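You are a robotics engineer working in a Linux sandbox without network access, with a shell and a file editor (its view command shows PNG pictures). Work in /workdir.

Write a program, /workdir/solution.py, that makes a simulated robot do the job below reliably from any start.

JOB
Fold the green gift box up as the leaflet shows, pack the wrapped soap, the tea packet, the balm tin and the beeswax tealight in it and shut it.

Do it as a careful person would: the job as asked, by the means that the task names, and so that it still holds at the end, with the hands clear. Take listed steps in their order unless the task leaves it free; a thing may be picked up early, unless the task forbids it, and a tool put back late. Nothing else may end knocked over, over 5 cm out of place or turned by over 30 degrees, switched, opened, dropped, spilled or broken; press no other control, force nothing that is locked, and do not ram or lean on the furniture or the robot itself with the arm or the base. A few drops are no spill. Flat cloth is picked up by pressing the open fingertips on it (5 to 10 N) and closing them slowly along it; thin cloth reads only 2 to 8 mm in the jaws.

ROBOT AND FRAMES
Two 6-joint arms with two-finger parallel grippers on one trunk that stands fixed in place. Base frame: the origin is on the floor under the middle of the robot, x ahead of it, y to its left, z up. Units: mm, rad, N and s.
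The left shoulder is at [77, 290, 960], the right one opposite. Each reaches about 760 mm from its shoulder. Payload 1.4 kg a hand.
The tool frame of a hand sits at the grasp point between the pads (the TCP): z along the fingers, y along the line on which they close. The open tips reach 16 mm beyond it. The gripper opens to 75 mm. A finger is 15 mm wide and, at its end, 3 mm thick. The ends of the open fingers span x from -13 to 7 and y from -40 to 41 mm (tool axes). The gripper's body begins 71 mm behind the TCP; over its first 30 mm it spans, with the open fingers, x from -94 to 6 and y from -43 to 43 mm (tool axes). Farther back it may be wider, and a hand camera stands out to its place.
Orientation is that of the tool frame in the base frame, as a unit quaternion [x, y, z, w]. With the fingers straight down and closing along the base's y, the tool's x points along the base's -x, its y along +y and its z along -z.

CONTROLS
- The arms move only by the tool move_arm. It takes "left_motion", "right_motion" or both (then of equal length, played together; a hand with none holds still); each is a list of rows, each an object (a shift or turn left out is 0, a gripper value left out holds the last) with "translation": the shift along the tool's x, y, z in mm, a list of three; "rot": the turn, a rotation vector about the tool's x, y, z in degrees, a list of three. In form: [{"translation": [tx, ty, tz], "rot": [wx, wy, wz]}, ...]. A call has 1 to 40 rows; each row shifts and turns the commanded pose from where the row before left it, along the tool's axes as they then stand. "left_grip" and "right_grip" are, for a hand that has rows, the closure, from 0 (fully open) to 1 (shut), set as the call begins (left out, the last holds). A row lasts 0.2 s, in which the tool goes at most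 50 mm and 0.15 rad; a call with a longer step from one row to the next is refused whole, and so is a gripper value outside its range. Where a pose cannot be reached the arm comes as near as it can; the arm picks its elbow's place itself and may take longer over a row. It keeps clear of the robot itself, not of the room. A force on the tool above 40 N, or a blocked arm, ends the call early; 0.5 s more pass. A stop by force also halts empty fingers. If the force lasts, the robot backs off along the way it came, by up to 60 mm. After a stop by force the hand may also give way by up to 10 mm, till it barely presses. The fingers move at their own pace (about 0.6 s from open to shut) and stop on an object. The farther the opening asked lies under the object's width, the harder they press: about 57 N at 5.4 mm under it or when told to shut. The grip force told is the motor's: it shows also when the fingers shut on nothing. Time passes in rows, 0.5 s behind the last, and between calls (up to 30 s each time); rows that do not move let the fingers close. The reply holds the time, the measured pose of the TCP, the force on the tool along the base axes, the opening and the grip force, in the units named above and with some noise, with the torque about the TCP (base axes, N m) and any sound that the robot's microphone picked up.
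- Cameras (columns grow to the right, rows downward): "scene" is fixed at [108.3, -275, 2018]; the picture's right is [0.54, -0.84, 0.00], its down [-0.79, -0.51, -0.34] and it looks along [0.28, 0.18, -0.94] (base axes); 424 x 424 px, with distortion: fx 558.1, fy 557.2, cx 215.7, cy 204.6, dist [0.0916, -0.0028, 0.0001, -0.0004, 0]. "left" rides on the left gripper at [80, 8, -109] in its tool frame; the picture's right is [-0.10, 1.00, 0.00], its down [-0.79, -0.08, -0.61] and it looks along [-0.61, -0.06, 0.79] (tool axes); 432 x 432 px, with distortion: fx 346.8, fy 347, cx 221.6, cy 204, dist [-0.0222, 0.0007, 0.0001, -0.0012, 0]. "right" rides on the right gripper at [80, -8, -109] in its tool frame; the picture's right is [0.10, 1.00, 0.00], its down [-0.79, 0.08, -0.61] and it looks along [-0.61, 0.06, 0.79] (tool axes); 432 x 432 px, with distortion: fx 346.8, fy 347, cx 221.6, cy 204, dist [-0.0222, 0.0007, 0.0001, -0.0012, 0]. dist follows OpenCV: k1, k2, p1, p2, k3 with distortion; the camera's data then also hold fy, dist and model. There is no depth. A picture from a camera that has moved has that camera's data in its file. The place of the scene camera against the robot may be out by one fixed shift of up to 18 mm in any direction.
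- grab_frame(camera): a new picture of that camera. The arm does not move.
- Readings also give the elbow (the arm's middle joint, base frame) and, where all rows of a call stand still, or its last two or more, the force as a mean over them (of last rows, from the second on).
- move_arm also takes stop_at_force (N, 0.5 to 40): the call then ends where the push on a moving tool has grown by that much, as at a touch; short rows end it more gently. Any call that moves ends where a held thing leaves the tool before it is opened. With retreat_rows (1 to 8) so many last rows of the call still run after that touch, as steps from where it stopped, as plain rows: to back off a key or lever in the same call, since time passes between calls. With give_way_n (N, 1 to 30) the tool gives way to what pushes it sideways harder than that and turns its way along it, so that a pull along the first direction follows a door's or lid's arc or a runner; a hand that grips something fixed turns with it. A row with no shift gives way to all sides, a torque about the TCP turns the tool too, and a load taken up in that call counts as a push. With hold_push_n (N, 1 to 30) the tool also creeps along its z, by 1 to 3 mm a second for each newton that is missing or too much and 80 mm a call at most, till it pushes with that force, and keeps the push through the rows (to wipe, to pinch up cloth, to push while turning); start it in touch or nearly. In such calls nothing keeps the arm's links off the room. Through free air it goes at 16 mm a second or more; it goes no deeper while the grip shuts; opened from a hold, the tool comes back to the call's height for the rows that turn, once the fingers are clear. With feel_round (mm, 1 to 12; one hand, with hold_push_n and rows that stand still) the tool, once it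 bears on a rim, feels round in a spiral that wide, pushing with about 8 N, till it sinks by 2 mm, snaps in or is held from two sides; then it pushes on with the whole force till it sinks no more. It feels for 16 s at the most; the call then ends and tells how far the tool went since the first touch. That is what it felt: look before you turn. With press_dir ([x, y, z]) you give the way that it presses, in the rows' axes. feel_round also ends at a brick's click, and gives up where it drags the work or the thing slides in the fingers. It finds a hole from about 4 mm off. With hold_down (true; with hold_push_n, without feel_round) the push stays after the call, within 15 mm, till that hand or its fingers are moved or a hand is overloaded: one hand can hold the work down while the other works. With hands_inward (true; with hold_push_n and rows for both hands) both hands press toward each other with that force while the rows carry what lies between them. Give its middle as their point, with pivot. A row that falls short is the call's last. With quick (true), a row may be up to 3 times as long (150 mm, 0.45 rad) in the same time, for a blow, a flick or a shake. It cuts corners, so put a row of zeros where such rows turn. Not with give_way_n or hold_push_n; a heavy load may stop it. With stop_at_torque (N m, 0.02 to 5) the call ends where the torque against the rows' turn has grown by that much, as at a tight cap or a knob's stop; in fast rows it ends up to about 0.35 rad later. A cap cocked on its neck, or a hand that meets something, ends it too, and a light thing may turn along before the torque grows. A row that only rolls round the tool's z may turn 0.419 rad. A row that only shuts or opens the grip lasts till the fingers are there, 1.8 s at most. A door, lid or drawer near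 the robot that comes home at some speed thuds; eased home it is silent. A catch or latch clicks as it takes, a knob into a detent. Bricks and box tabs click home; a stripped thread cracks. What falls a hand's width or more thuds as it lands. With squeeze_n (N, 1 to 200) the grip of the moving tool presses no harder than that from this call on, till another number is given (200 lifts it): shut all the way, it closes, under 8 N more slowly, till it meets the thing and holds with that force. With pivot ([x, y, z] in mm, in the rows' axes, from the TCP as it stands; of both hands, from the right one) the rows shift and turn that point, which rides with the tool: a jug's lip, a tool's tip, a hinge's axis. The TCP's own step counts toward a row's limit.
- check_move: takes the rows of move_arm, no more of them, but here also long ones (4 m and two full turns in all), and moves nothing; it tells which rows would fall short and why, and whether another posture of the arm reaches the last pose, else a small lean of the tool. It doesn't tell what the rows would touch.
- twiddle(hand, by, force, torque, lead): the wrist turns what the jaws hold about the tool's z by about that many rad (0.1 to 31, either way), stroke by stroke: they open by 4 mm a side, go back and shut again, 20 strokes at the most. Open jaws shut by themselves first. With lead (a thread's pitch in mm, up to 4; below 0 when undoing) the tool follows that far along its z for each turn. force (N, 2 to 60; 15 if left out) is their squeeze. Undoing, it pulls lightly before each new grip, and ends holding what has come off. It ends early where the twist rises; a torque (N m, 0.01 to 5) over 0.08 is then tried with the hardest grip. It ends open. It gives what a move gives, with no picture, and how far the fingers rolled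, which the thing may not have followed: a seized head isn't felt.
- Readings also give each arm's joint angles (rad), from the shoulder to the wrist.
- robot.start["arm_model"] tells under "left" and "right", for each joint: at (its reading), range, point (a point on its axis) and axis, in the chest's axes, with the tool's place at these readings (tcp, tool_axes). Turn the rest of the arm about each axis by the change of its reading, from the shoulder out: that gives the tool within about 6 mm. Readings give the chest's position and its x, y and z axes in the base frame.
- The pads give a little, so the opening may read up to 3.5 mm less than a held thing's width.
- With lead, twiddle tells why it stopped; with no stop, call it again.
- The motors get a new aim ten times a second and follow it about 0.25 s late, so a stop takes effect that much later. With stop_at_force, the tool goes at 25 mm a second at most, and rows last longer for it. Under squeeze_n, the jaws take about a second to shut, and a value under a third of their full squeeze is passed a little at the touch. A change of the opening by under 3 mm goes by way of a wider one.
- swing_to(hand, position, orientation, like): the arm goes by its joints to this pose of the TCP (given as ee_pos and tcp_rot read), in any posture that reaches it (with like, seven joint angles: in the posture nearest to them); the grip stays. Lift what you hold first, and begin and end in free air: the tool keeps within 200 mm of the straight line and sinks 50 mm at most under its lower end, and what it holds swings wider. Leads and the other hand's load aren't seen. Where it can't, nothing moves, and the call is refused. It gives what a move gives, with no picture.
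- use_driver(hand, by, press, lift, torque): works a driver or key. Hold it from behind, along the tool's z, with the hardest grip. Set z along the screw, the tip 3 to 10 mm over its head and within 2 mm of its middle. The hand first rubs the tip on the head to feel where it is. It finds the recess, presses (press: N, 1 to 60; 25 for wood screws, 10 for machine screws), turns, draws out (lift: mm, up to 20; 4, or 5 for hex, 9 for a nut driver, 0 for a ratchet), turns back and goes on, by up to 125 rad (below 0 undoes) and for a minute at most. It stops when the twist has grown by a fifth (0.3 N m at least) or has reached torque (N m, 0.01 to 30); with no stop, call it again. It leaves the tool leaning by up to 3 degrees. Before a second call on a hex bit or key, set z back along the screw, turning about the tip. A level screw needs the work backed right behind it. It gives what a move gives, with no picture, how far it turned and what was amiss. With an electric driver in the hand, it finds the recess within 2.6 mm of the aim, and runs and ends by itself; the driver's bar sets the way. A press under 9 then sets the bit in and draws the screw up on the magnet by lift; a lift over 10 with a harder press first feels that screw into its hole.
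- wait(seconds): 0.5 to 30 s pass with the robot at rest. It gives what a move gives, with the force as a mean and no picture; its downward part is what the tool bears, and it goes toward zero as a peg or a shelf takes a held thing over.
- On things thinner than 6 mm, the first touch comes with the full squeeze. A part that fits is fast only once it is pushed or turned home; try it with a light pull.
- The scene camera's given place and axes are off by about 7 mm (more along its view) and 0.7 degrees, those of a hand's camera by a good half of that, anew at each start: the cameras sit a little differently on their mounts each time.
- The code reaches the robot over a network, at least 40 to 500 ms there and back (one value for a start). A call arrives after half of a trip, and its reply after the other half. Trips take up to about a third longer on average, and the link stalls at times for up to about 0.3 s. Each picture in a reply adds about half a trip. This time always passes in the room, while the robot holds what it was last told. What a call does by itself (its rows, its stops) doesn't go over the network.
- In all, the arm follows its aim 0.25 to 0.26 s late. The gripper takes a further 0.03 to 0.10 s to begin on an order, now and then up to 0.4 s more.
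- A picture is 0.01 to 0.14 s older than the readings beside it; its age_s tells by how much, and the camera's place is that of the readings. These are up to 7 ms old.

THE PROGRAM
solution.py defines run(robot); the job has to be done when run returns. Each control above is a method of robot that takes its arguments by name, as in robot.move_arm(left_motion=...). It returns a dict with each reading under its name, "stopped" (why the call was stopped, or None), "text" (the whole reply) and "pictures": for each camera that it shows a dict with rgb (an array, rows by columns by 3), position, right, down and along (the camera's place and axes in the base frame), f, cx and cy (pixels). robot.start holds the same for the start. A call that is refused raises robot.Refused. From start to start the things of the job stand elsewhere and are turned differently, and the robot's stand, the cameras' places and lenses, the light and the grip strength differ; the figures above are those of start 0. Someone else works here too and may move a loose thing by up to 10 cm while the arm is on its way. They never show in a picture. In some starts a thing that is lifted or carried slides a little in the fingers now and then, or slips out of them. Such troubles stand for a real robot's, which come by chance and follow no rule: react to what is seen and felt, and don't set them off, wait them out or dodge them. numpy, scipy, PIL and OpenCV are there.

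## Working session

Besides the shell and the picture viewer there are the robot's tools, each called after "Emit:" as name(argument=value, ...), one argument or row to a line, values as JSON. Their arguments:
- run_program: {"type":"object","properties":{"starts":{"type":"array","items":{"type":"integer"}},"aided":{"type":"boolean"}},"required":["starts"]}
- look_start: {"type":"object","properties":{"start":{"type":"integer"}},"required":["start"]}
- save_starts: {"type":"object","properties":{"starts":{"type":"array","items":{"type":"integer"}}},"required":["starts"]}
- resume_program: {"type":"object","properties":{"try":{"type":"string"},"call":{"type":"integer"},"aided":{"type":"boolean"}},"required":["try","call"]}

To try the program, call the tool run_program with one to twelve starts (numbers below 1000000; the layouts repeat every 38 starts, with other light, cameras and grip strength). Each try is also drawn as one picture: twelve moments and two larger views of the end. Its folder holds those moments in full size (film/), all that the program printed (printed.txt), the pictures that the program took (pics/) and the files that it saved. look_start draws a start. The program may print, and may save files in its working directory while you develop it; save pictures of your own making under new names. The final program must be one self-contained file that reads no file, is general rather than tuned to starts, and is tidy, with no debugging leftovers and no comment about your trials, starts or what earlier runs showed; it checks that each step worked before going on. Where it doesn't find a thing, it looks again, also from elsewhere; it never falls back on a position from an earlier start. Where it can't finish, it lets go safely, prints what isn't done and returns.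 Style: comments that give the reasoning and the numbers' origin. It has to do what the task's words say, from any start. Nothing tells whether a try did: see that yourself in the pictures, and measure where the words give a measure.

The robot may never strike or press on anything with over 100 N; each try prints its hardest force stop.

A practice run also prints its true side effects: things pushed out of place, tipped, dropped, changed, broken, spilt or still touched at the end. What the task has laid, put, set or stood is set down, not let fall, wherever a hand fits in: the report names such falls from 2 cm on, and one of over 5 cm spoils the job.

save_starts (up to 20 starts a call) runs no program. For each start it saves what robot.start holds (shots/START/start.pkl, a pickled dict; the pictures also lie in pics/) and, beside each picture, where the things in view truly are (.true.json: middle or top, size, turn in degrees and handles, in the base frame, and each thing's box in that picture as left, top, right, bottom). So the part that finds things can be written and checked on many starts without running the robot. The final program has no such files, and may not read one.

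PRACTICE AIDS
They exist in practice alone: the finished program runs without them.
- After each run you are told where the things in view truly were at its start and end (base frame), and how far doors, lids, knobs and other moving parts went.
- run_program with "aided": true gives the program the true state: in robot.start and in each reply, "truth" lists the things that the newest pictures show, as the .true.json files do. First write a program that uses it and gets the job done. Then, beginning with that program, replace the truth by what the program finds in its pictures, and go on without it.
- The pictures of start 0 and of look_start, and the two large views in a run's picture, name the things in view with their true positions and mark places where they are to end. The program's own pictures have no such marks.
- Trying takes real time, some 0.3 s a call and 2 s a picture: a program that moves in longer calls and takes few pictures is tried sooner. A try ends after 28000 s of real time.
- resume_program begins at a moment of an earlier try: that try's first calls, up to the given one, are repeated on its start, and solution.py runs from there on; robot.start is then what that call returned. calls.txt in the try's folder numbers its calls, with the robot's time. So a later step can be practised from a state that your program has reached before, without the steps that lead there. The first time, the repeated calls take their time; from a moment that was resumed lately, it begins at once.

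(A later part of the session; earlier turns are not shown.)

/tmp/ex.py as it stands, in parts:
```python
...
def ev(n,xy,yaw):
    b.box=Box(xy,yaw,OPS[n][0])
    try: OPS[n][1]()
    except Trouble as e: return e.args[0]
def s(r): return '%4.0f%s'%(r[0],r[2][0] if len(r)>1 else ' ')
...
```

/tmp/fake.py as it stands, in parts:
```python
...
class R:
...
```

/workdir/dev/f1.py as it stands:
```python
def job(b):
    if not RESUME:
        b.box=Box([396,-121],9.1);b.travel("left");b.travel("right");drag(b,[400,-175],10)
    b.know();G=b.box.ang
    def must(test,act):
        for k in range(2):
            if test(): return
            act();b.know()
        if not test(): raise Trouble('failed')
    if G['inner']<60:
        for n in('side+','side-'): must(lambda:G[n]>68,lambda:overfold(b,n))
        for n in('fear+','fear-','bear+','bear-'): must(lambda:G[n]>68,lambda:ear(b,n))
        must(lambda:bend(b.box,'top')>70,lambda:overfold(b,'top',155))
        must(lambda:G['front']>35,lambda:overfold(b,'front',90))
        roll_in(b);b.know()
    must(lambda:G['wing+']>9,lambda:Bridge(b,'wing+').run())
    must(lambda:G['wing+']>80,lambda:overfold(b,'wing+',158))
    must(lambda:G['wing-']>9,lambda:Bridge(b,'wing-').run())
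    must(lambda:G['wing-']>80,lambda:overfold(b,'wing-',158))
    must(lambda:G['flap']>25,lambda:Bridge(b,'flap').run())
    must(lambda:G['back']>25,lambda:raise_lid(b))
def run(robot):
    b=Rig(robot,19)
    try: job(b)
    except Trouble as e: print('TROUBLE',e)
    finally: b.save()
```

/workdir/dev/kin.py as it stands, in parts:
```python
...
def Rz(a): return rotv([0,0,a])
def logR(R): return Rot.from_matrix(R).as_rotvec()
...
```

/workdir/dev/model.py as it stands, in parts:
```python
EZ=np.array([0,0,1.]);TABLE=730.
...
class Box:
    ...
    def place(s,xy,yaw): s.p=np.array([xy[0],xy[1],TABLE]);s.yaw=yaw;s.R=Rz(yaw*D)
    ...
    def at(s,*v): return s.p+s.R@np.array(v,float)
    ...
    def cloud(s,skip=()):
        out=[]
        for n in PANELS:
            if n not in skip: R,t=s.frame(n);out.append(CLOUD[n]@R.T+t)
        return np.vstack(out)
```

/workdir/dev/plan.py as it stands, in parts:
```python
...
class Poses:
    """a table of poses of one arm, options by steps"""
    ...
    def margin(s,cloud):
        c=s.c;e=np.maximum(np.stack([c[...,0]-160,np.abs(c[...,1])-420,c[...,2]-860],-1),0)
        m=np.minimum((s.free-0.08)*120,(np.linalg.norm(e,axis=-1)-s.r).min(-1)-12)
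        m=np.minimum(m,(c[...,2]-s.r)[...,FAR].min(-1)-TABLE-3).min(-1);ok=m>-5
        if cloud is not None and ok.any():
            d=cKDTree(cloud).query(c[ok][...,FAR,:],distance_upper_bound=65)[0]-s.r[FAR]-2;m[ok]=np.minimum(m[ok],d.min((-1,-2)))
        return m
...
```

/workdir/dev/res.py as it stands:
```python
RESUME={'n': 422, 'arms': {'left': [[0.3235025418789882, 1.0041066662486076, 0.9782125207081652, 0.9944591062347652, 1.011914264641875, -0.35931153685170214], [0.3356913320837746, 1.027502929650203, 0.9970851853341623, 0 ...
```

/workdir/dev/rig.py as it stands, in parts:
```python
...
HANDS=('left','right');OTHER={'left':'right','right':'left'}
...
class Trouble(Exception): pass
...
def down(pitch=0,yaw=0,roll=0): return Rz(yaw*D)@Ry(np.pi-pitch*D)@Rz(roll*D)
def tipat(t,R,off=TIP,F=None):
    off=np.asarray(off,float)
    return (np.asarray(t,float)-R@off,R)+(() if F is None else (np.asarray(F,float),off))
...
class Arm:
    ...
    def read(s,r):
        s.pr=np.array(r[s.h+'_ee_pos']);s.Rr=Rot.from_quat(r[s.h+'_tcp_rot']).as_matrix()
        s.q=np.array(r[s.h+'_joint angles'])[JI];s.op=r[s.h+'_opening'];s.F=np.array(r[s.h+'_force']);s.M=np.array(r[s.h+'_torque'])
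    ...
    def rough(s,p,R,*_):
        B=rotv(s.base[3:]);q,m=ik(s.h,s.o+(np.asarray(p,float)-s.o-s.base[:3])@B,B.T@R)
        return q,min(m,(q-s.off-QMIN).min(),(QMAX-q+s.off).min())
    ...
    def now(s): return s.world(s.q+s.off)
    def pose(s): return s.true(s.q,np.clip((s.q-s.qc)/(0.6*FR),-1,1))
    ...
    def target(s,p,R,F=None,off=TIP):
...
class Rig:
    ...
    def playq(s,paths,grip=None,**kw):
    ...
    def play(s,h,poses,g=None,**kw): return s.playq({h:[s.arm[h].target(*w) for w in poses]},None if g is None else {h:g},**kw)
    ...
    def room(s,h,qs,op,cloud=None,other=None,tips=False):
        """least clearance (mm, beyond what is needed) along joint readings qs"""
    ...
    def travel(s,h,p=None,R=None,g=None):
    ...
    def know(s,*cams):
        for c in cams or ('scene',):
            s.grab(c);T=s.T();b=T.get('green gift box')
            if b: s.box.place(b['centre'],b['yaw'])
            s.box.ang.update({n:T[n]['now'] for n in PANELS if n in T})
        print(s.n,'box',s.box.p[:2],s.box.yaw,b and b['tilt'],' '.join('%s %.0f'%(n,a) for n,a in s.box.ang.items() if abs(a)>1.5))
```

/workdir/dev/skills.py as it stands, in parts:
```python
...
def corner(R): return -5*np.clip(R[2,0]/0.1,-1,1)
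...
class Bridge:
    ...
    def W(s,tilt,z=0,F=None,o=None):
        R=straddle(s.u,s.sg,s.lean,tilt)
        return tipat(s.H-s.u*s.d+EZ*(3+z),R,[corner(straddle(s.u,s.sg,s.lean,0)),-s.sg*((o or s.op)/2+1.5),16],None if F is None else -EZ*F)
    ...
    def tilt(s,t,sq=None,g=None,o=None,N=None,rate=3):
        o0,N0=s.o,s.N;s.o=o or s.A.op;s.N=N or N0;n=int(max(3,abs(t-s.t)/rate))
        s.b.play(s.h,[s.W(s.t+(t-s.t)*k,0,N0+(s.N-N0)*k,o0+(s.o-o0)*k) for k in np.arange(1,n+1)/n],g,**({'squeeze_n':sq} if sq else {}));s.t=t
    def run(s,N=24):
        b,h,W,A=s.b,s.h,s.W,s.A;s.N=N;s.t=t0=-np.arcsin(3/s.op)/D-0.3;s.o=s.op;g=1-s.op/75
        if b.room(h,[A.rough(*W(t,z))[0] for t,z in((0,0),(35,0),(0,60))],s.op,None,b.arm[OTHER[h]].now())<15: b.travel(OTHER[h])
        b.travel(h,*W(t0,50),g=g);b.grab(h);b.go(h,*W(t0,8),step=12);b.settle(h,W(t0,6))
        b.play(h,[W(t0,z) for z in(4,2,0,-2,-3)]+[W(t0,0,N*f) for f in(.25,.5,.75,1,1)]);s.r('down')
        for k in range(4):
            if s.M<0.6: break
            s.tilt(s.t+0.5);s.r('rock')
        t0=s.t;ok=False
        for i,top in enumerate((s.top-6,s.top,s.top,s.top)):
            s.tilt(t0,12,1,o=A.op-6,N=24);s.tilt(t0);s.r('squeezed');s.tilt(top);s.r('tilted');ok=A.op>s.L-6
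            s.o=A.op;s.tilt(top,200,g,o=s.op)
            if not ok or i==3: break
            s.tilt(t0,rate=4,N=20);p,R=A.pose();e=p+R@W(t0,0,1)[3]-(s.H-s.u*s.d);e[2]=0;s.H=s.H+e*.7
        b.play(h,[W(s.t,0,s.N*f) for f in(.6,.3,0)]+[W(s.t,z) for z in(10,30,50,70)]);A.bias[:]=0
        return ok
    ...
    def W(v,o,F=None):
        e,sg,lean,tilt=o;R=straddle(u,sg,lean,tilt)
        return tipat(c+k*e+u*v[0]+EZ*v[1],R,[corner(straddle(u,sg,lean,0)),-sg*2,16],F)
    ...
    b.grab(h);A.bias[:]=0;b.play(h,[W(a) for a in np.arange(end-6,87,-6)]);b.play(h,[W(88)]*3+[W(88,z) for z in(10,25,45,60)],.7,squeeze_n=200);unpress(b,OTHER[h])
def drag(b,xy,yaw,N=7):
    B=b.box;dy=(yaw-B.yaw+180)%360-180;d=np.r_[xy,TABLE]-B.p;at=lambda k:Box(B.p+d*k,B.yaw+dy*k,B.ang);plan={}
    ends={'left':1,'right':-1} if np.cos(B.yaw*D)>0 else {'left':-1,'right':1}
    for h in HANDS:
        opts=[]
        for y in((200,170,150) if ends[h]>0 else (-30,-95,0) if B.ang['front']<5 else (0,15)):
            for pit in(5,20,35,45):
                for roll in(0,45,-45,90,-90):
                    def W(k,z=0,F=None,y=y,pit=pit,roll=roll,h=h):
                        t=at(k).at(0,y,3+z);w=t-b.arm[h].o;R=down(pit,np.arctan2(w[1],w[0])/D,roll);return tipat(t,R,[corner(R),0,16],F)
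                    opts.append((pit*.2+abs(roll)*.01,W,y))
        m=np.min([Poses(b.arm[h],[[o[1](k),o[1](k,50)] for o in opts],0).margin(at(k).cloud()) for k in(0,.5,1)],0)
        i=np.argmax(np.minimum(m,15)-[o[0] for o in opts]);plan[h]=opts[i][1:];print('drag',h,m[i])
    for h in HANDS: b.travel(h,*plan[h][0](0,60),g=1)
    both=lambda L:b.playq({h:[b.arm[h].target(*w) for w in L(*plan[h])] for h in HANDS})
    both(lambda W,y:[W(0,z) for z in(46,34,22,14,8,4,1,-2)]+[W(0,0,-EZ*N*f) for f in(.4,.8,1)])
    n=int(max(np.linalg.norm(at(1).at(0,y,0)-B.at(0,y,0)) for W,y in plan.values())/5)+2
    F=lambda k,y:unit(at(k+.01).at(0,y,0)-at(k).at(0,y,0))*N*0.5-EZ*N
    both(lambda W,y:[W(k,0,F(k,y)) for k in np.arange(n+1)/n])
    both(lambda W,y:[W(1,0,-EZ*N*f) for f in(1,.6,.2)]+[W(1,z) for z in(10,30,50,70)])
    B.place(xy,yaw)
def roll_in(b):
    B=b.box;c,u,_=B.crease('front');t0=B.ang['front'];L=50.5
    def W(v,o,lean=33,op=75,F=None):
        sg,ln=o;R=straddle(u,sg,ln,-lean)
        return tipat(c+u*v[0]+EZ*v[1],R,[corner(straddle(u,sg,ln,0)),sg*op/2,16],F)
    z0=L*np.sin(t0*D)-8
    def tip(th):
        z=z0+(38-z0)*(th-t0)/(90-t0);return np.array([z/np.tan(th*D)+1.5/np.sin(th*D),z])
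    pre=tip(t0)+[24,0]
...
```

Emit:
resume_program(
  try="039_start19",
  call=422,
  aided=true,
)

```text
start 19: the program ran to its end; ended at 949 s after 77 calls; force stops 1, the hardest at 40 N; side effects: none; picture: runs/040_start19/film.png
truly, at the start (base frame, mm): green gift box middle [396.0, -121.0, 731.0], turned 9.0 degrees; wrapped soap middle [287.0, 224.0, 739.0], turned -91.0 degrees; green gift box inside top [395.0, -120.0, 733.0], turned 9.0 degrees; tea packet middle [340.0, 333.0, 739.0], turned -2.0 degrees; balm tin middle [415.0, 407.0, 739.0], turned -110.0 degrees; beeswax tealight middle [462.0, 180.0, 738.0], turned -125.0 degrees; green gift box left back ear middle [272.0, -47.0, 731.0], turned to 0.0 degrees (shut 90.0, open 0.0); green gift box left lid wing middle [268.0, 46.0, 731.0], turned to 0.0 degrees (shut 90.0, open 0.0); green gift box lid flap middle [354.0, 142.0, 731.0], turned to 0.0 degrees (shut 90.0, open 0.0); green gift box back wall middle [381.0, -29.0, 731.0], turned to -0.0 degrees (shut 90.0, open 0.0); green gift box lid middle [367.0, 59.0, 731.0], turned to -0.0 degrees (shut 90.0, open 0.0); green gift box left side middle [286.0, -139.0, 731.0], turned to 0.0 degrees (shut 90.0, open 0.0); green gift box right lid wing middle [466.0, 77.0, 731.0], turned to 0.0 degrees (shut 90.0, open 0.0); green gift box left front ear middle [301.0, -232.0, 731.0], turned to -0.0 degrees (shut 90.0, open 0.0); green gift box right back ear middle [491.0, -12.0, 731.0], turned to 0.0 degrees (shut 90.0, open 0.0); mould tube middle [302.0, 520.0, 772.0], turned -90.0 degrees
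truly, at the end (base frame, mm): green gift box middle [372.0, -147.0, 732.0], turned -1.0 degrees; wrapped soap middle [287.0, 224.0, 739.0], turned -91.0 degrees; green gift box inside top [372.0, -146.0, 733.0], turned -1.0 degrees; tea packet middle [340.0, 333.0, 739.0], turned -2.0 degrees; beeswax tealight middle [462.0, 180.0, 738.0], turned -125.0 degrees; green gift box back wall middle [374.0, -54.0, 732.0], turned to -0.1 degrees (shut 90.0, open 0.0); green gift box lid middle [376.0, 35.0, 731.0], turned to 0.1 degrees (shut 90.0, open 0.0); green gift box right back ear middle [433.0, -81.0, 757.0], turned to 84.9 degrees (shut 90.0, open 0.0); green gift box right lid wing middle [456.0, 36.0, 750.0], turned to 96.4 degrees (shut 90.0, open 0.0); green gift box left back ear middle [314.0, -74.0, 756.0], turned to 76.6 degrees (shut 90.0, open 0.0); green gift box left lid wing middle [276.0, 40.0, 735.0], turned to 12.6 degrees (shut 90.0, open 0.0); green gift box lid flap middle [378.0, 119.0, 732.0], turned to 0.3 degrees (shut 90.0, open 0.0); green gift box right side middle [459.0, -149.0, 756.0], turned to 88.9 degrees (shut 90.0, open 0.0); green gift box left side middle [285.0, -145.0, 756.0], turned to 90.1 degrees (shut 90.0, open 0.0); green gift box wall top middle [370.0, -213.0, 781.0], turned to 85.4 degrees (shut 90.0, open 0.0); green gift box inner wall middle [370.0, -210.0, 757.0], turned to 93.7 degrees (shut 90.0, open 0.0)
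truly, parts that move: green gift box left back ear turns from 90 (shut) to 0 (open) degrees: 0 at the start, 0 to 76.9 on the way, 76.6 at the end; green gift box left lid wing turns from 90 (shut) to 0 (open) degrees: 0 at the start, 0 to 61.6 on the way, 12.6 at the end; green gift box lid flap turns from 90 (shut) to 0 (open) degrees: 0 at the start, 0 to 0.3 on the way, 0.3 at the end; green gift box back wall turns from 90 (shut) to 0 (open) degrees: -0 at the start, -0.4 to -0 on the way, -0.1 at the end; green gift box lid turns from 90 (shut) to 0 (open) degrees: -0 at the start, -0 to 0.3 on the way, 0.1 at the end; green gift box left side turns from 90 (shut) to 0 (open) degrees: 0 at the start, 0 to 90.3 on the way, 90.1 at the end; green gift box right lid wing turns from 90 (shut) to 0 (open) degrees: 0 at the start, 0 to 167.6 on the way, 96.4 at the end; green gift box left front ear turns from 90 (shut) to 0 (open) degrees: -0 at the start, -0 to -0 on the way, -0 at the end
423 box [ 381. -148.] -2.0 0 front 89 top 85 inner 94 side+ 89 fear+ 90 bear+ 85 wing+ 96 side- 90 fear- 90 bear- 77
bridge wing- right margin 18 N 16 0 1 -15
  431 down in -15/-1 out 55/-3 tilt -1.5 op 69.5 M 0.79 wing- 1.1
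  432 rock in -16/0 out 53/-2 tilt -1.5 op 69.5 M 0.27 wing- 1.1
  434 squeezed in -13/-2 out 50/-4 tilt -1.4 op 62.8 M -0.22 wing- 1.2
  435 tilted in -15/-2 out 39/20 tilt 21.9 op 58.6 M -0.37 wing- 38.3
  439 squeezed in -14/-1 out 45/-2 tilt -1.6 op 58.9 M -0.13 wing- 14.3
  440 tilted in -9/2 out 30/24 tilt 29.0 op 44.7 M -0.30 wing- 57.1
  444 squeezed in -8/-1 out 33/-2 tilt -2.4 op 41.0 M -0.08 wing- 26.4
  445 tilted in -8/2 out 21/18 tilt 29.1 op 33.1 M -0.30 wing- 61.6
448 box [ 373. -147.] -1.0 0 front 89 top 85 inner 94 side+ 89 fear+ 90 bear+ 85 wing+ 96 side- 90 fear- 90 bear- 77 wing- 29
pair -16 left [-0.   4.3 -1.7] (-15, -1, 30, -3) [ 32. 140.   3.] pitch 18
  hold 20 [ 5.2  1.8 16.2]
  458 touch tip [35.4 12. ] wing- 14.0 [372.0, -147.0, 732.0]
  459 aim [33.2 16. ] tip [25.9 30.8] wing- 15.1 [372.0, -147.0, 732.0]
  460 aim [18.7 27.1] tip [16.1 45.9] wing- 15.1 [372.0, -147.0, 732.0]
  462 aim [-4.  30.7] tip [-24.7  53.6] wing- 15.1 [372.0, -147.0, 732.0]
  464 aim [-18.9  24.6] tip [-31.6  31.1] wing- 15.1 [372.0, -147.0, 732.0]
  470 aim [-28.2  12.9] tip [-29.   15.4] wing- 15.1 [372.0, -147.0, 732.0]
473 box [ 372. -147.] -1.0 0 front 89 top 85 inner 94 side+ 89 fear+ 90 bear+ 85 wing+ 96 side- 90 fear- 90 bear- 77 wing- 15
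pair -19 left [-4.9  4.4 -1.7] (-15, -1, 30, -3) [ 32. 140.   3.] pitch 18
  hold 20 [ 3.6  0.5 16.1]
travel left tight -1
  484 touch tip [52.6  0.7] wing- 12.5 [372.0, -147.0, 732.0]
  485 aim [33.2 17.1] tip [38.5 27. ] wing- 12.5 [372.0, -147.0, 732.0]
  486 aim [18.7 28.1] tip [35.4 36.3] wing- 12.5 [372.0, -147.0, 732.0]
  488 aim [-4.  30.7] tip [-19.8  52. ] wing- 12.6 [372.0, -147.0, 732.0]
  490 aim [-18.9  24.6] tip [-29.4  30.1] wing- 12.6 [372.0, -147.0, 732.0]
  496 aim [-28.2  12.9] tip [-46.   25.5] wing- 12.6 [372.0, -147.0, 732.0]
499 box [ 372. -147.] -1.0 0 front 89 top 85 inner 94 side+ 89 fear+ 90 bear+ 85 wing+ 96 side- 90 fear- 90 bear- 77 wing- 13
TROUBLE failed
```

```bash
cd /workdir; cat /tmp/ex.py; cat /tmp/fake.py; cat dev/fakex.py; cat mk.sh res.py; cat dev/cal0.py | head -c 1500; cat dev/fit0.py dev/off.py
```

```text
import sys,pickle,time
G={};exec(open('/workdir/solution.py').read(),G);globals().update(G);G['DRY']=True;G['RESUME']=None
class R: start=pickle.load(open('/workdir/shots/19/start.pkl','rb'))
b=Rig(R,None)
S={'side+':86,'side-':86};E={**S,'fear+':85,'fear-':85,'bear+':85,'bear-':85};F={**E,'front':90,'top':90,'inner':90}
OPS={'side+':({},lambda:overfold(b,'side+',150)),'side-':({'side+':86},lambda:overfold(b,'side-',150)),
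 **{n:(S,lambda n=n:ear(b,n)) for n in('fear+','fear-','bear+','bear-')},'top':(E,lambda:overfold(b,'top',155)),'front':({**E,'top':88},lambda:overfold(b,'front',90)),'roll':({**E,'top':71,'front':51},lambda:roll_in(b)),
 'wing+':(F,lambda:overfold(b,'wing+',158)),'wing-':({**F,'wing+':90},lambda:overfold(b,'wing-',158)),'flap':({**F,'wing+':90,'wing-':90},lambda:overfold(b,'flap',170))}
def ev(n,xy,yaw):
    b.box=Box(xy,yaw,OPS[n][0])
    try: OPS[n][1]()
    except Trouble as e: return e.args[0]
def s(r): return '%4.0f%s'%(r[0],r[2][0] if len(r)>1 else ' ')
if __name__=='__main__':
    t=time.time()
    for x in(350,400,470):
        for yaw in(-35,-15,0,15,35):
            print(x,'%3d'%yaw,' | '.join(' '.join(s(ev(n,np.array([x,y])-(Rz(yaw*D)@[0,190,0])[:2],yaw)) for n in('wing+','wing-','flap')) for y in(-80,0,80)),'%.0f'%(time.time()-t),flush=True)
# dry run: checks reach and clearances only
import sys,pickle,glob,json,time
import numpy as np
from scipy.spatial.transform import Rotation as Rot
src=open('/workdir/solution.py').read();G={};exec(src,G)
st=int(sys.argv[1]);d=pickle.load(open(f'/workdir/shots/{st}/start.pkl','rb'))
if G.get('RESUME'): d=pickle.load(open('/tmp/resume.pkl','rb'))
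d['truth']=[];d['stopped']=None;d['text']=''
P={h:G['fk'](h,np.array(G['RESUME']['arms'][h][0]) if G.get('RESUME') else np.array(d[h+'_joint angles'])[G['JI']]) for h in('left','right')};N=[0];rig=[]
class R:
    start=d
    class Refused(Exception): pass
    def move_arm(s,**k):
        N[0]+=1;b=rig[0]
        for h in P:
            if h+'_grip' in k: d[h+'_opening']=max(75*(1-k[h+'_grip']),60 if k.get('squeeze_n',200)<30 else 0)
            if h+'_motion' in k:
                q=b.arm[h].qd;qq=np.zeros(7);qq[G['JI']]=q;d[h+'_joint angles']=qq.tolist();p,Rm=G['fk'](h,q);d[h+'_ee_pos']=p.tolist();d[h+'_tcp_rot']=Rot.from_matrix(Rm).as_quat().tolist()
                for r in k[h+'_motion']: assert np.linalg.norm(r['translation'])<=50 and np.linalg.norm(r['rot'])*G['D']<=0.15
        return d
    def grab_frame(s,**k): return d
    def wait(s,**k): return d
Rig=G['Rig'];i0=Rig.__init__
def init(s,*a,**k): i0(s,*a,**k);rig.append(s)
Rig.__init__=init;Rig.save=lambda s:None;Rig.know=lambda *a:None;Rig.settle=lambda *a,**k:None
def after(f,fn):
    g=G[f]
    def w(b,n=None,*a,**k):
        r=g(b,n,*a,**k) if n else g(b,*a,**k);fn(b.box.ang,n);return r
    G[f]=w
after('overfold',lambda a,n:a.update({n:47 if n=='front' else 86,**({'fear'+n[-1]:-20,'bear'+n[-1]:-20} if n[0]=='s' else {})}));after('ear',lambda a,n:a.update({n:88}))
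exec(open('/workdir/dev/fakex.py').read())
t=time.time();G['run'](R());print('calls',N[0],'cpu %.0f'%(time.time()-t))
r0=G['Bridge'].run
def br(s,*a,**k): r0(s,*a,**k);s.b.box.ang[s.name]=51;return True
G['Bridge'].run=br
after('raise_lid',lambda a,n:a.update({'back':51,'lid':5}))
#!/bin/bash
# usage: mk.sh file...   concatenates dev files into solution.py
cd /workdir; : > solution.py; for f in "$@"; do cat dev/$f.py >> solution.py; echo >> solution.py; done; python3 -m py_compile solution.py
import sys,pickle
if len(sys.argv)<2: open('/workdir/dev/res.py','w').write('RESUME=None\n');sys.exit()
exec(open('/workdir/dev/kin.py').read());import cv2;exec(open('/workdir/dev/model.py').read())
L=pickle.load(open(f'/workdir/runs/{sys.argv[1]}/log.pkl','rb'));n=int(sys.argv[2])
i=[k for k,l in enumerate(L) if l['n']==n][0];l=L[i];p,yaw,ang=l['box']
for m in L[i:i+2]:
    if m is l or m['tag'].startswith('grab'):
        for t in m['r'].get('truth',[]):
            k=t['name'].replace('green gift box ','')
            if k in TRUE: ang[TRUE[k]]=t['now']
            if t['name']=='green gift box': p,yaw=t['centre'],t['yaw']
open('/workdir/dev/res.py','w').write('RESUME=%r\n'%dict(n=n,arms=l['arms'],box=(p,float(yaw),{k:float(v) for k,v in ang.items()})))
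pickle.dump(l['r'],open('/tmp/resume.pkl','wb'));print(l['tag'],p,yaw,{k:round(v) for k,v in ang.items() if abs(v)>2})
CAL={(19, 'left'): {'off': [-7e-05, -0.01052, -0.00181, -0.07331, 0.01475, -0.00494], 'cam': [1.58176, 3.05451, -3.72848, -0.00324, -0.00713, -0.00148], 'box': [0.0229, 0.00098, -0.00076], 'base': [-20.59874, -0.89427, 4.5405, 0.00529, -0.00079, 0.00111]}, (19, 'right'): {'off': [-0.00181, 0.00679, -0.00821, -0.0783, -0.01767, 0.08864], 'cam': [0.49939, 5.80856, 2.29014, 0.00055, 0.00351, 0.00119], 'box': [0.024, 0.00715, 0.00018], 'base': [-21.58883, -6.43559, -0.41197, -0.01052, -0.01745, -0.00053]}, (4, 'left'): {'off': [-0.00325, -0.01043, -0.006, -0.04221, -0.01513, 0.00015], 'cam': [4.44278, 3.40471, -2.89888, -0.00041, -0.00604, -1e-05], 'box': [0.01308, -0.00241, -0.00045], 'base': [-11.75782, 2.15713, -1.23168, 0.01074, -0.00658, 0.00149]}, (4, 'right'): {'off': [0.00028, -0.01082, 0.00162, 0.01249, 0.00355, 0.0147], 'cam': [-0.67427, 3.9854, 0.4761, -0.00334, -0.0019, -0.00222], 'box': [-0.004, 0.00049, -5e-05], 'base': [3.58595, -0.44473, -1.31291, -0.00268, -0.00013, -0.0001]}, (30, 'left'): {'off': [0.00236, -0.00843, -0.00127, 0.05103, 0.03088, 0.00997], 'cam': [-0.12401, 1.04635, -2.03788, -0.00252, -0.00279, 0.00054], 'box': [-0.01041, 0.0018, 0.00047], 'base': [9.36961, -1.61903, -4.7608, 0.00192, -0.00762, -0.00243]}, (30, 'right'): {'off': [-0.00131, 0.0067, -0.01498, -0.00325, 0.00899, -0.03199], 'cam': [-2.79766, 4.27023, 5.16592, -0.00148, -0.00358, -0.00254], 'box': [0.00673, -0.00221, 0.00021], 'base': [-6.0522, 1.99137, -3.19963, -0.00358, -0.01391, -HALF=[(0,-173.3),(30.5,-173.3),(32,-176),(64,-176),(65.5,-173.3),(82.5,-173.3),(84.7,-126),(91,-125.2),(124.5,-125.2),(134.5,-104.5),(134.5,-67),(136,-66),(136,66),(134.5,67),(134.5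,102.5),(125,122),(91,122),(92,128),(107,140),(118,157),(124,169.5),(124,224),(84.5,238.5),(84,246),(77.5,248),(67,287.5),(0,287.5)]
def outline_pts(half,step=4):
    poly=np.array(half+[(-x,y) for x,y in half[-2:0:-1]],float)
    P=[];N=[]
    for a,b in zip(poly,np.roll(poly,-1,0)):
        L=np.linalg.norm(b-a)
        if L<8: continue
        t=(b-a)/L;n=int(L//step)
        for k in range(n):
            P.append(a+(b-a)*(k+.5)/n);N.append([t[1],-t[0]])
    for s in (1,-1):
        pass
    return np.c_[P,np.zeros(len(P))],np.c_[N,np.zeros(len(P))]
def greenness(rgb):
    f=rgb.astype(np.float32)
    return (f[...,1]-f[...,0])/(f[...,1]+f[...,0]+20)
def samp(im,uv):
    uv=uv.astype(np.float32)
    return cv2.remap(im,uv[...,0],uv[...,1],cv2.INTER_LINEAR,borderMode=cv2.BORDER_REPLICATE)
def fit_flat(c,Rb,pb,P,N,ranges=(40,30,20,12,8,5,4,3,3),dbg=None):
    """adjust box pose (Rb,pb) in the camera's nominal frame"""
    g=greenness(c.rgb);H,W=g.shape
    v=c.rgb.max(-1).astype(np.float32);sat=c.rgb.max(-1).astype(int)-c.rgb.min(-1)
    fing=cv2.dilate(cv2.morphologyEx(((sat<22)&(v<130)&(g<0.08)).astype(np.uint8),cv2.MORPH_OPEN,np.ones((7,7))),np.ones((5,5))).astype(np.float32)
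    x=np.zeros(6)
    def X(x,P): return (P@Rb.T+pb-c.p)@rotv(x[3:]).T+c.p+x[:3]
    for rg in ranges:
        uv=c.px(X(x,P));n=c.px(X(x,P+N))-uv
        t=c.px(X(x,P+np.cross(N,[0,0,1])))-uv;t/=np.linalg.norm(t,axis=1)[:,None]
        m=np.c_[t[:,1],-t[:,0]];m*=np.sign((m*n).sum(1))[:,None]
        s=np.arange(-rg-2,rg+2.1,0.5)
        S=uv[:,None]+m[:,None]*s[None,:,None]
        G=samp(g,S);dG=G[:,:-6]-G[:,6:];ss=s[3:-3]
        dG=dG*(G[:,:-6]>0.08)*(G[:,6:]<0.06)*(samp(fing,S)[:,6:]<0.1)
        dG*=((S>1)&(S<[W-2,H-2])).all(-1)[:,6:]&((S>1)&(S<[W-2,H-2])).all(-1)[:,:-6]
        k=(dG*np.exp(-0.5*(ss/rg)**2)).argmax(1);ar=np.arange(len(k));ok=dG[ar,k]>0.12
        w=np.maximum(dG-0.5*dG[ar,k][:,None],0)*(np.abs(ss[None]-ss[k][:,None])<2.1);off=(w*ss).sum(1)/(w.sum(1)+1e-9)
        tgt=uv+m*off[:,None]
        for it in range(4):
            f=lambda x:((c.px(X(x,P[ok]))-tgt[ok])*m[ok]).sum(1)
            r=f(x);eps=np.array([.1,.1,.1,1e-3,1e-3,1e-3]);J=np.column_stack([(f(x+np.eye(6)[i]*eps[i])-r)/eps[i] for i in range(6)])
            sg=max(0.6,rg/4);w=1/(1+(r/sg)**2)/sg**2/4
            Pi=np.diag(1/np.array([15,15,15,.06,.06,.06])**2)
            A=J.T@(J*w[:,None])+Pi;x-=np.linalg.solve(A,J.T@(w*r)+Pi@x)
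    r=f(x);Rd=rotv(x[3:])
    # true camera pose if the box is where it was said to be
    c2=Cam.__new__(Cam);c2.__dict__.update(c.__dict__);c2.R=Rd.T@c.R;c2.p=c.p-Rd.T@x[:3]
    c2.obs=(P[ok][np.abs(r)<1.5]@Rb.T+pb,tgt[ok][np.abs(r)<1.5],m[ok][np.abs(r)<1.5])
    return c2,int((np.abs(r)<1.2).sum()),int(ok.sum()),np.linalg.inv(A)
import sys,json,glob,pickle,os
from PIL import Image
exec(open('/workdir/dev/kin.py').read());exec(open('/workdir/dev/cam.py').read())
np.set_printoptions(precision=2,suppress=True,linewidth=200)
def loadpic(f):
    d=json.load(open(f.replace('.png','.json')));d['rgb']=np.array(Image.open(f).convert('RGB'));return d
def topview(c,x0=100,x1=900,y0=-700,y1=600,res=2.,z=731):
    xs=np.arange(x1,x0,-res);ys=np.arange(y1,y0,-res)
    P=np.stack(np.broadcast_arrays(xs[:,None],ys[None,:],z),-1)
    uv=c.px(P).astype(np.float32)
    return cv2.remap(c.rgb,uv[...,0],uv[...,1],cv2.INTER_LINEAR)
def grid(ims,cols,out):
    h=max(i.shape[0] for i in ims);w=max(i.shape[1] for i in ims)
    W=np.zeros((h*((len(ims)+cols-1)//cols),w*cols,3),np.uint8)
    for k,i in enumerate(ims): W[(k//cols)*h:(k//cols)*h+i.shape[0],(k%cols)*w:(k%cols)*w+i.shape[1]]=i
    Image.fromarray(W).save(out)
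def boxview(c,ctr,yaw,res=0.5,z=733,x=(-150,150),y=(-190,300)):
    ys=np.arange(y[0],y[1],res);xs=np.arange(x[0],x[1],res)
    P=np.stack(np.broadcast_arrays(xs[:,None],ys[None,:],0.),-1)@Rz(yaw).T+[ctr[0],ctr[1],z]
    uv=c.px(P).astype(np.float32)
    return cv2.remap(c.rgb,uv[...,0],uv[...,1],cv2.INTER_CUBIC)
def drawgrid(im,res=0.5,x=(-150,150),y=(-190,300),step=50):
    im=im.copy()
    for v in range(-300,301,step):
        a=int((v-x[0])/res);b=int((v-y[0])/res)
        if 0<=a<im.shape[0]: im[a,::4]=255;cv2.putText(im,str(v),(0,a),0,0.4,(255,255,0))
        if 0<=b<im.shape[1]: im[::4,b]=255;cv2.putText(im,str(v),(b,10),0,0.4,(255,255,0))
    return im
def boxtruth(i):
    T={}
    for f in glob.glob(f'/workdir/shots/{i}/pics/*.true.json'):
        for t in json.load(open(f))['things']: T[t['name']]=t
    c=np.array(T['green gift box']['centre']);yaw=T['green gift box']['yaw']*D
    for n in('green gift box lid flap',):
        if n in T: d=np.array(T[n]['handles'][0])-c;yaw=np.arctan2(-d[0],d[1])
    return c,yaw
```

View /workdir/runs/040_start19/film.png

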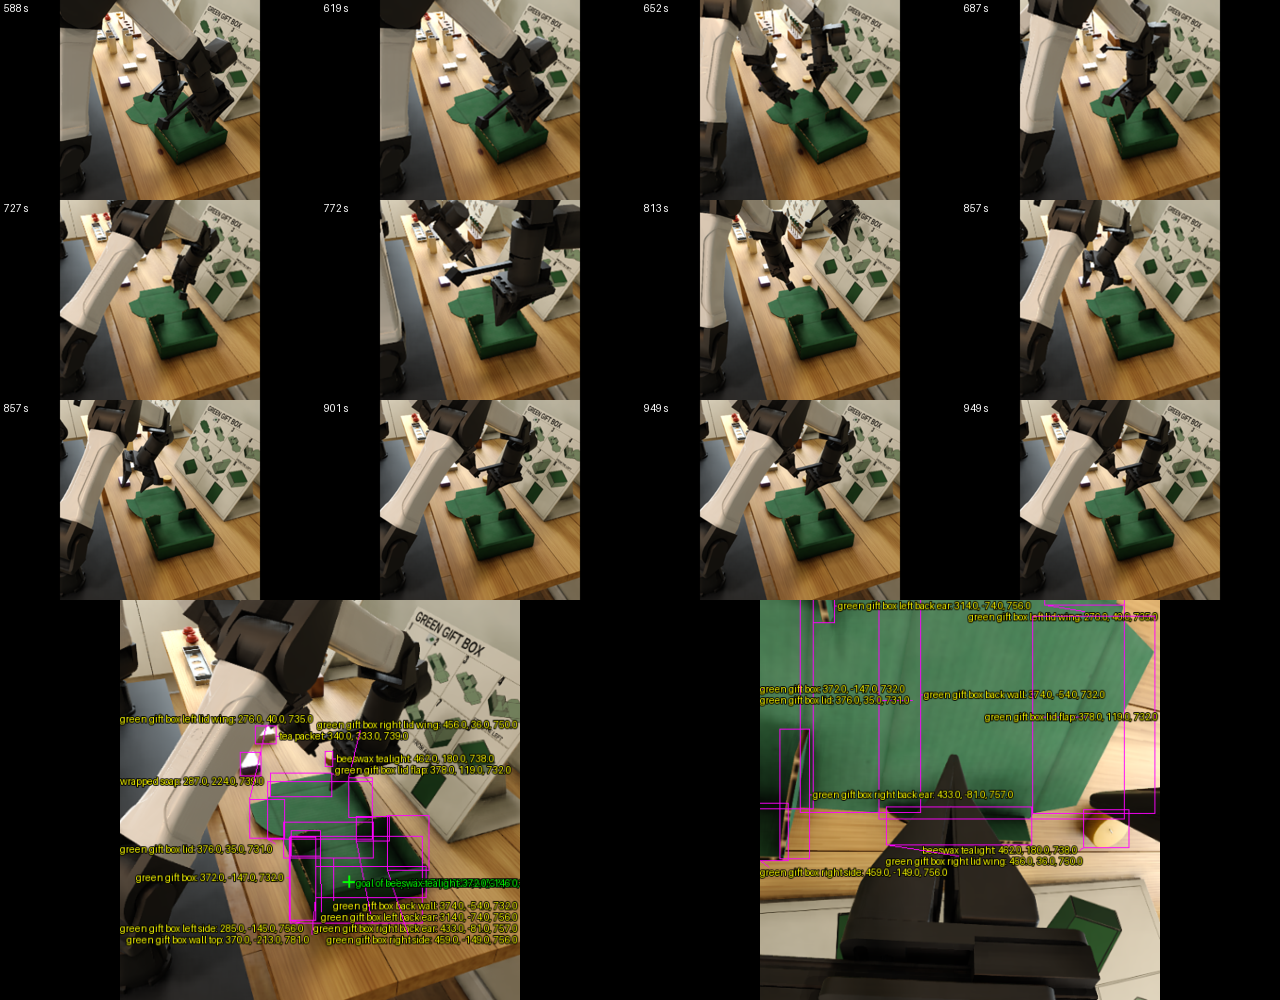

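```bash
cd /workdir; cat > /tmp/ex2.py <<'E'
import sys
exec(open('/tmp/ex.py').read().split("if __name__")[0])
t=time.time()
for x in eval(sys.argv[1]):
    for yaw in(-90,-60,-35,35,60,90):
        print(x,'%3d'%yaw,' | '.join(' '.join(s(ev(n,np.array([x,y])-(Rz(yaw*D)@[0,190,0])[:2],yaw)) for n in('wing+','wing-')) for y in(-100,0,100)),'%.0f'%(time.time()-t),flush=True)
E
(python3 /tmp/ex2.py "(300,360)" > /tmp/a.txt &  python3 /tmp/ex2.py "(420,500)" > /tmp/b.txt; wait); cat /tmp/a.txt /tmp/b.txt
```

```text
300 -90    1r   -3l |    2r    0l |    2r    1l 17
300 -60   -6r   -2l |   -3r   -3l |    1r   -4l 30
300 -35   -6r   -4l |   -8l   -6l |   -1l  -12l 40
300  35   -4r  -16r |  -10l  -17r |   -9l  -17r 51
300  60   -5l   -9r |  -13l   -6r |  -12l   -2r 64
300  90    1l   -9r |   -0l   -7r |   -5l   -4r 77
360 -90   -5r    2l |   -0r   -0l |    3r   -5l 94
360 -60   -5r   -1l |   -5r    3l |   -2r   -4l 110
360 -35   -2r   -0l |  -11r   -0l |   -2l   -1l 125
360  35   -8r   -1r |   -3l   -0r |    3l   -0r 141
360  60   -5l   -4r |    0l   -1r |    6l   -2r 159
360  90    3l   -4r |    1l   -7r |   -3l  -10r 176
420 -90   -5r    2l |   -0r   -0l |    2r   -5l 15
420 -60   -7r   -3l |   -4r    1l |   -2r   -5l 28
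420 -35  -16r   -1l |  -11r   -1l |   -7r   -5l 43
420  35  -15l   -3r |  -14l   -2r |  -13l   -1r 60
420  60   -4l   -5r |   -6l   -4r |   -5l   -3r 76
420  90    2l   -6r |    1l   -5r |   -3l  -11r 89
500 -90   -3r   -3l |   -2r   -5l |    2r  -11l 97
500 -60   -6r   -7l |   -8r   -6l |   -2r   -8l 105
500 -35  -22r   -1l |  -36r   -4l |  -99    -8l 112
500  35  -99    -7r |  -27l   -3r |  -23l   -1r 122
500  60   -2l   -7r |   -8l   -5r |   -6l   -5r 132
500  90    2l  -11r |   -0l   -6r |   -2l   -3r 140
```

```bash
cd /workdir; cat /tmp/tv.py; python3 /tmp/tv.py 0 1 2 3 5 6 7 11
```

```text
exec(open('/workdir/dev/off.py').read())
ims=[]
for s in map(int,sys.argv[1:]):
    c=Cam(loadpic(glob.glob(f'shots/{s}/pics/*scene.png')[0]));im=topview(c,100,850,-650,600,3.2).copy()
    for x in(200,300,400,500,600,700): im[int((850-x)/3.2),::5]=(0,255,255)
    for y in(-400,-200,0,200,400): im[::5,int((600-y)/3.2)]=(0,255,255)
    cv2.putText(im,str(s),(3,16),0,.6,(255,0,0),2);ims.append(im)
grid(ims,4,'/tmp/m.png')
```

View /tmp/m.png

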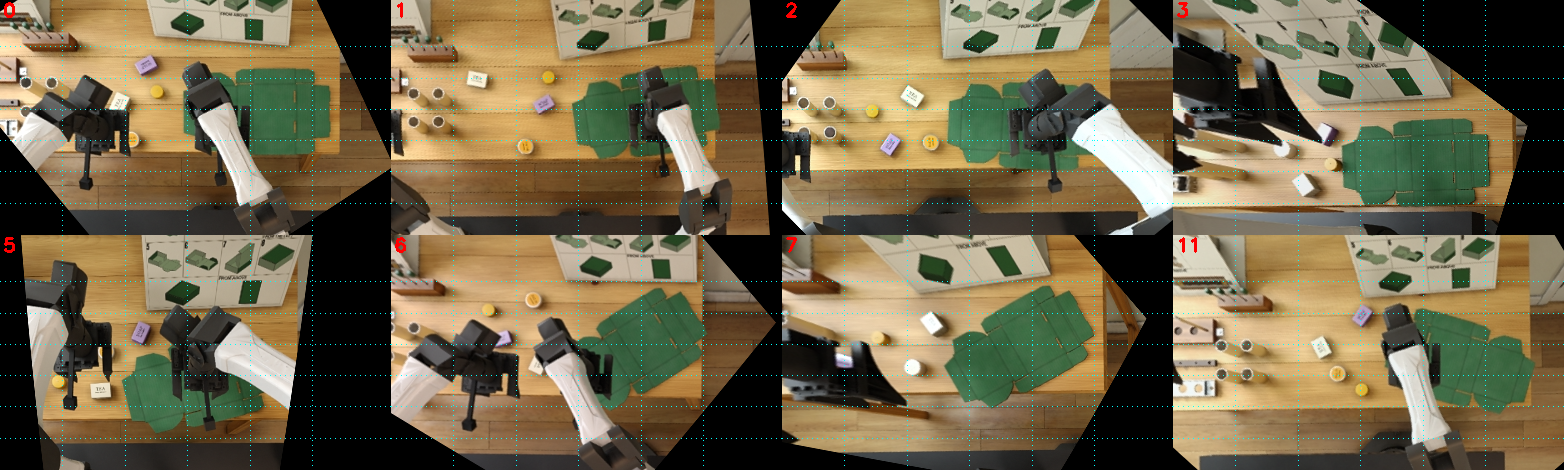

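```bash
cd /workdir; python3 - <<'E'
s=open('dev/skills.py').read()
old=s[s.index("    both(lambda W,y:[W(k,0,F(k,y)) for k in np.arange(n+1)/n])"):s.index("    B.place(xy,yaw)")]
new='''    tipnow=lambda h:(lambda p,R:p+R@plan[h][0](0,0,EZ)[3])(*b.arm[h].pose())
    spot=lambda h,k:at(k).at(0,plan[h][1],0)
    e0={h:tipnow(h)-spot(h,0) for h in HANDS};lead={h:np.zeros(3) for h in HANDS}
    def rows(h,k,f=1,z=0):
        w=plan[h][0](k,z,F(k,plan[h][1])*f);return b.arm[h].target(w[0]+lead[h]*f,*w[1:])
    ks=np.arange(n+1)/n
    for part in [ks[i:i+10] for i in range(0,n+1,10)]+[[1,1]]*3:
        b.playq({h:[rows(h,k) for k in part] for h in HANDS});err={h:(spot(h,part[-1])+e0[h]-tipnow(h))*[1,1,0] for h in HANDS};print('  drag',err)
        if part[-1]==1 and max(np.linalg.norm(e) for e in err.values())<5: break
        for h in HANDS: lead[h]=np.clip(lead[h]+err[h]*.7,-30,30)
    b.playq({h:[rows(h,1,f) for f in(.7,.4,.1)]+[rows(h,1,0,z) for z in(10,30,50,70)] for h in HANDS})
'''
s=s.replace(old,new);open('dev/skills.py','w').write(s)
s=open('dev/f1.py').read()
s=s.replace("    must(lambda:G['wing-']>9,","    drag(b,[345,-160],-28);b.know()\n    must(lambda:G['wing-']>9,")
open('dev/f1.py','w').write(s)
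s=open('dev/skills.py').read()
s=s.replace("s.tilt(t0,12,1,o=A.op-6,N=24)","s.tilt(t0,9,1,o=A.op-6,N=24)");open('dev/skills.py','w').write(s)
E
./mk.sh kin cam cal0 res model rig plan skills f1; python3 /tmp/fake.py 19 | grep -v "^  [0-9]"
```

```text
drag left 21.061201470867243
drag right 15.059714693577053
  drag {'left': array([ 0.2, -0.4,  0. ]), 'right': array([-0.5, -0.5, -0. ])}
  drag {'left': array([ 0. , -0.1,  0. ]), 'right': array([-0.1, -0.4,  0. ])}
bridge flap left margin 21 N 18 0 1 -15
travel right tight -39
pair 9 left [39.9 14.3 21.8] (0, 1, -15, -30) [-30. -25.   3.] pitch 10
  hold 20 [-0.3 -0.7 -2.1]
calls 43 cpu 2
```

Emit:
resume_program(
  try="039_start19",
  call=422,
  aided=true,
)

```text
start 19: the program ran to its end; ended at 830 s after 7 calls; force stops 0; side effects: none; picture: runs/041_start19/film.png
truly, at the start (base frame, mm): green gift box middle [396.0, -121.0, 731.0], turned 9.0 degrees; wrapped soap middle [287.0, 224.0, 739.0], turned -91.0 degrees; green gift box inside top [395.0, -120.0, 733.0], turned 9.0 degrees; tea packet middle [340.0, 333.0, 739.0], turned -2.0 degrees; balm tin middle [415.0, 407.0, 739.0], turned -110.0 degrees; beeswax tealight middle [462.0, 180.0, 738.0], turned -125.0 degrees; green gift box left back ear middle [272.0, -47.0, 731.0], turned to 0.0 degrees (shut 90.0, open 0.0); green gift box left lid wing middle [268.0, 46.0, 731.0], turned to 0.0 degrees (shut 90.0, open 0.0); green gift box lid flap middle [354.0, 142.0, 731.0], turned to 0.0 degrees (shut 90.0, open 0.0); green gift box back wall middle [381.0, -29.0, 731.0], turned to -0.0 degrees (shut 90.0, open 0.0); green gift box lid middle [367.0, 59.0, 731.0], turned to -0.0 degrees (shut 90.0, open 0.0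); green gift box left side middle [286.0, -139.0, 731.0], turned to 0.0 degrees (shut 90.0, open 0.0); green gift box right lid wing middle [466.0, 77.0, 731.0], turned to 0.0 degrees (shut 90.0, open 0.0); green gift box left front ear middle [301.0, -232.0, 731.0], turned to -0.0 degrees (shut 90.0, open 0.0); green gift box right back ear middle [491.0, -12.0, 731.0], turned to 0.0 degrees (shut 90.0, open 0.0); mould tube middle [302.0, 520.0, 772.0], turned -90.0 degrees
truly, at the end (base frame, mm): green gift box middle [377.0, -150.0, 731.0], turned -2.0 degrees; wrapped soap middle [287.0, 224.0, 739.0], turned -91.0 degrees; green gift box inside top [377.0, -149.0, 733.0], turned -2.0 degrees; tea packet middle [340.0, 333.0, 739.0], turned -2.0 degrees; balm tin middle [415.0, 407.0, 739.0], turned -110.0 degrees; beeswax tealight middle [462.0, 180.0, 738.0], turned -125.0 degrees; green gift box left side middle [290.0, -147.0, 756.0], turned to 90.2 degrees (shut 90.0, open 0.0); green gift box left front ear middle [317.0, -214.0, 756.0], turned to 89.6 degrees (shut 90.0, open 0.0); green gift box inner wall middle [374.0, -213.0, 757.0], turned to 94.0 degrees (shut 90.0, open 0.0); green gift box front wall middle [374.0, -220.0, 756.0], turned to 89.4 degrees (shut 90.0, open 0.0); green gift box left back ear middle [320.0, -76.0, 756.0], turned to 76.7 degrees (shut 90.0, open 0.0); green gift box wall top middle [374.0, -216.0, 781.0], turned to 85.1 degrees (shut 90.0, open 0.0); green gift box back wall middle [381.0, -57.0, 731.0], turned to 0.0 degrees (shut 90.0, open 0.0); box leaflet middle [639.0, 80.0, 863.0], turned -89.0 degrees; green gift box right back ear middle [439.0, -85.0, 756.0], turned to 85.0 degrees (shut 90.0, open 0.0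); green gift box right side middle [463.0, -154.0, 756.0], turned to 88.9 degrees (shut 90.0, open 0.0)
truly, parts that move: green gift box left back ear turns from 90 (shut) to 0 (open) degrees: 0 at the start, 0 to 76.7 on the way, 76.7 at the end; green gift box left lid wing turns from 90 (shut) to 0 (open) degrees: 0 at the start, 0 to 1.1 on the way, 1.1 at the end; green gift box lid flap turns from 90 (shut) to 0 (open) degrees: 0 at the start, 0 to 0.2 on the way, 0.2 at the end; green gift box back wall turns from 90 (shut) to 0 (open) degrees: -0 at the start, -0 to -0 on the way, 0 at the end; green gift box lid turns from 90 (shut) to 0 (open) degrees: -0 at the start, -0 to -0 on the way, -0 at the end; green gift box left side turns from 90 (shut) to 0 (open) degrees: 0 at the start, 0 to 90.2 on the way, 90.2 at the end; green gift box right lid wing turns from 90 (shut) to 0 (open) degrees: 0 at the start, 0 to 96.5 on the way, 96.5 at the end; green gift box left front ear turns from 90 (shut) to 0 (open) degrees: -0 at the start, -0 to 89.6 on the way, 89.6 at the end
423 box [ 381. -148.] -2.0 0 front 89 top 85 inner 94 side+ 89 fear+ 90 bear+ 85 wing+ 96 side- 90 fear- 90 bear- 77
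drag left 21.061201470867243
drag right 15.32896486188677
  drag {'left': array([-30.4,   6.8,  -0. ]), 'right': array([27.6, 14.6,  0. ])}
TROUBLE right hand out of reach, approached as far as the arm can: row 1 (row 1: the arm would meet the other arm; short by 8.0 mm and 0.017 rad)
```

```bash
cd /workdir; python3 - <<'E'
s=open('dev/skills.py').read()
old=s[s.index("def drag("):s.index("def roll_in(")]
new='''def drag(b,xy,yaw,N=8):
    B=b.box;dy=(yaw-B.yaw+180)%360-180;d=np.r_[xy,TABLE]-B.p;at=lambda k:Box(B.p+d*k,B.yaw+dy*k,B.ang);best=[]
    def W(k,o,z=0,F=None,lead=np.zeros(4)):
        y,pit,turn=o;R=down(pit,B.yaw+dy*k+turn+lead[3]);return tipat(at(k).at(0,y,3+z)+lead[:3],R,[corner(R),0,16],F)
    opts=[(y,pit,turn) for y in((0,60,95,150,200) if B.ang['back']<5 else (0,)) for pit in(0,15,30) for turn in range(0,360,30)]
    for h in HANDS:
        m=np.min([Poses(b.arm[h],[[W(k,o),W(k,o,50)] for o in opts],75).margin(at(k).cloud()) for k in(0,.5,1)],0)
        best+=[(min(x,20)-o[1]*.2-abs(o[0]-60)*.03,x,h,o) for x,o in zip(m,opts)]
    _,m,h,o=max(best);A=b.arm[h];print('drag',h,m,o)
    if m<-3: raise Trouble('no way to drag')
    if b.room(h,[A.rough(*W(k,o,z))[0] for k in(0,.5,1) for z in(0,60)],75,None,b.arm[OTHER[h]].now())<20: b.travel(OTHER[h])
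    b.travel(h,*W(0,o,60),g=0);b.play(h,[W(0,o,z) for z in(46,34,22,14,8,4,1,-2)]+[W(0,o,0,-EZ*N*f) for f in(.4,.8,1)])
    def miss(k):
        p,R=A.pose();w=W(k,o,0,EZ);return np.r_[(w[0]+w[1]@w[3]-p-R@w[3])*[1,1,0],logR(w[1]@R.T)[2]/D]
    way=at(1).at(0,o[0],0)-B.at(0,o[0],0);n=int(max(np.linalg.norm(way)/6,abs(dy)/2))+2;e0=miss(0);lead=np.zeros(4)
    F=way/max(np.linalg.norm(way),np.abs(dy)*D*40,1)*N*.5-EZ*N;ks=np.arange(n+1)/n
    for part in [ks[i:i+10] for i in range(0,n+1,10)]+[[1,1,1]]*3:
        b.play(h,[W(k,o,0,F,lead) for k in part]);e=miss(part[-1])-e0;print('  drag',e,A.F)
        if part[-1]==1 and np.linalg.norm(e[:3])<6 and abs(e[3])<2.5: break
        lead=np.clip(lead+e*.7,[-35,-35,0,-6],[35,35,0,6])
    b.play(h,[W(1,o,0,F*f,lead*f) for f in(.7,.4,.1)]+[W(1,o,z) for z in(10,30,50,70)]);B.place(xy,yaw)
'''
s=s.replace(old,new);open('dev/skills.py','w').write(s)
E
./mk.sh kin cam cal0 res model rig plan skills f1; python3 /tmp/fake.py 19 | grep -v "^  [0-9]"
```

```text
drag right 22.543290115094656 (60, 15, 0)
  drag [-0.7  1.1  0.   0.2] [-0.3 -0.7 -2.1]
  drag [-0.2  0.3  0.   0.1] [-0.3 -0.7 -2.1]
bridge flap left margin 21 N 18 0 1 -15
pair 9 left [39.9 14.3 21.8] (0, 1, -15, -30) [-30. -25.   3.] pitch 10
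travel right tight -3
  hold 20 [-0.3 -0.7 -2.1]
calls 41 cpu 2
```

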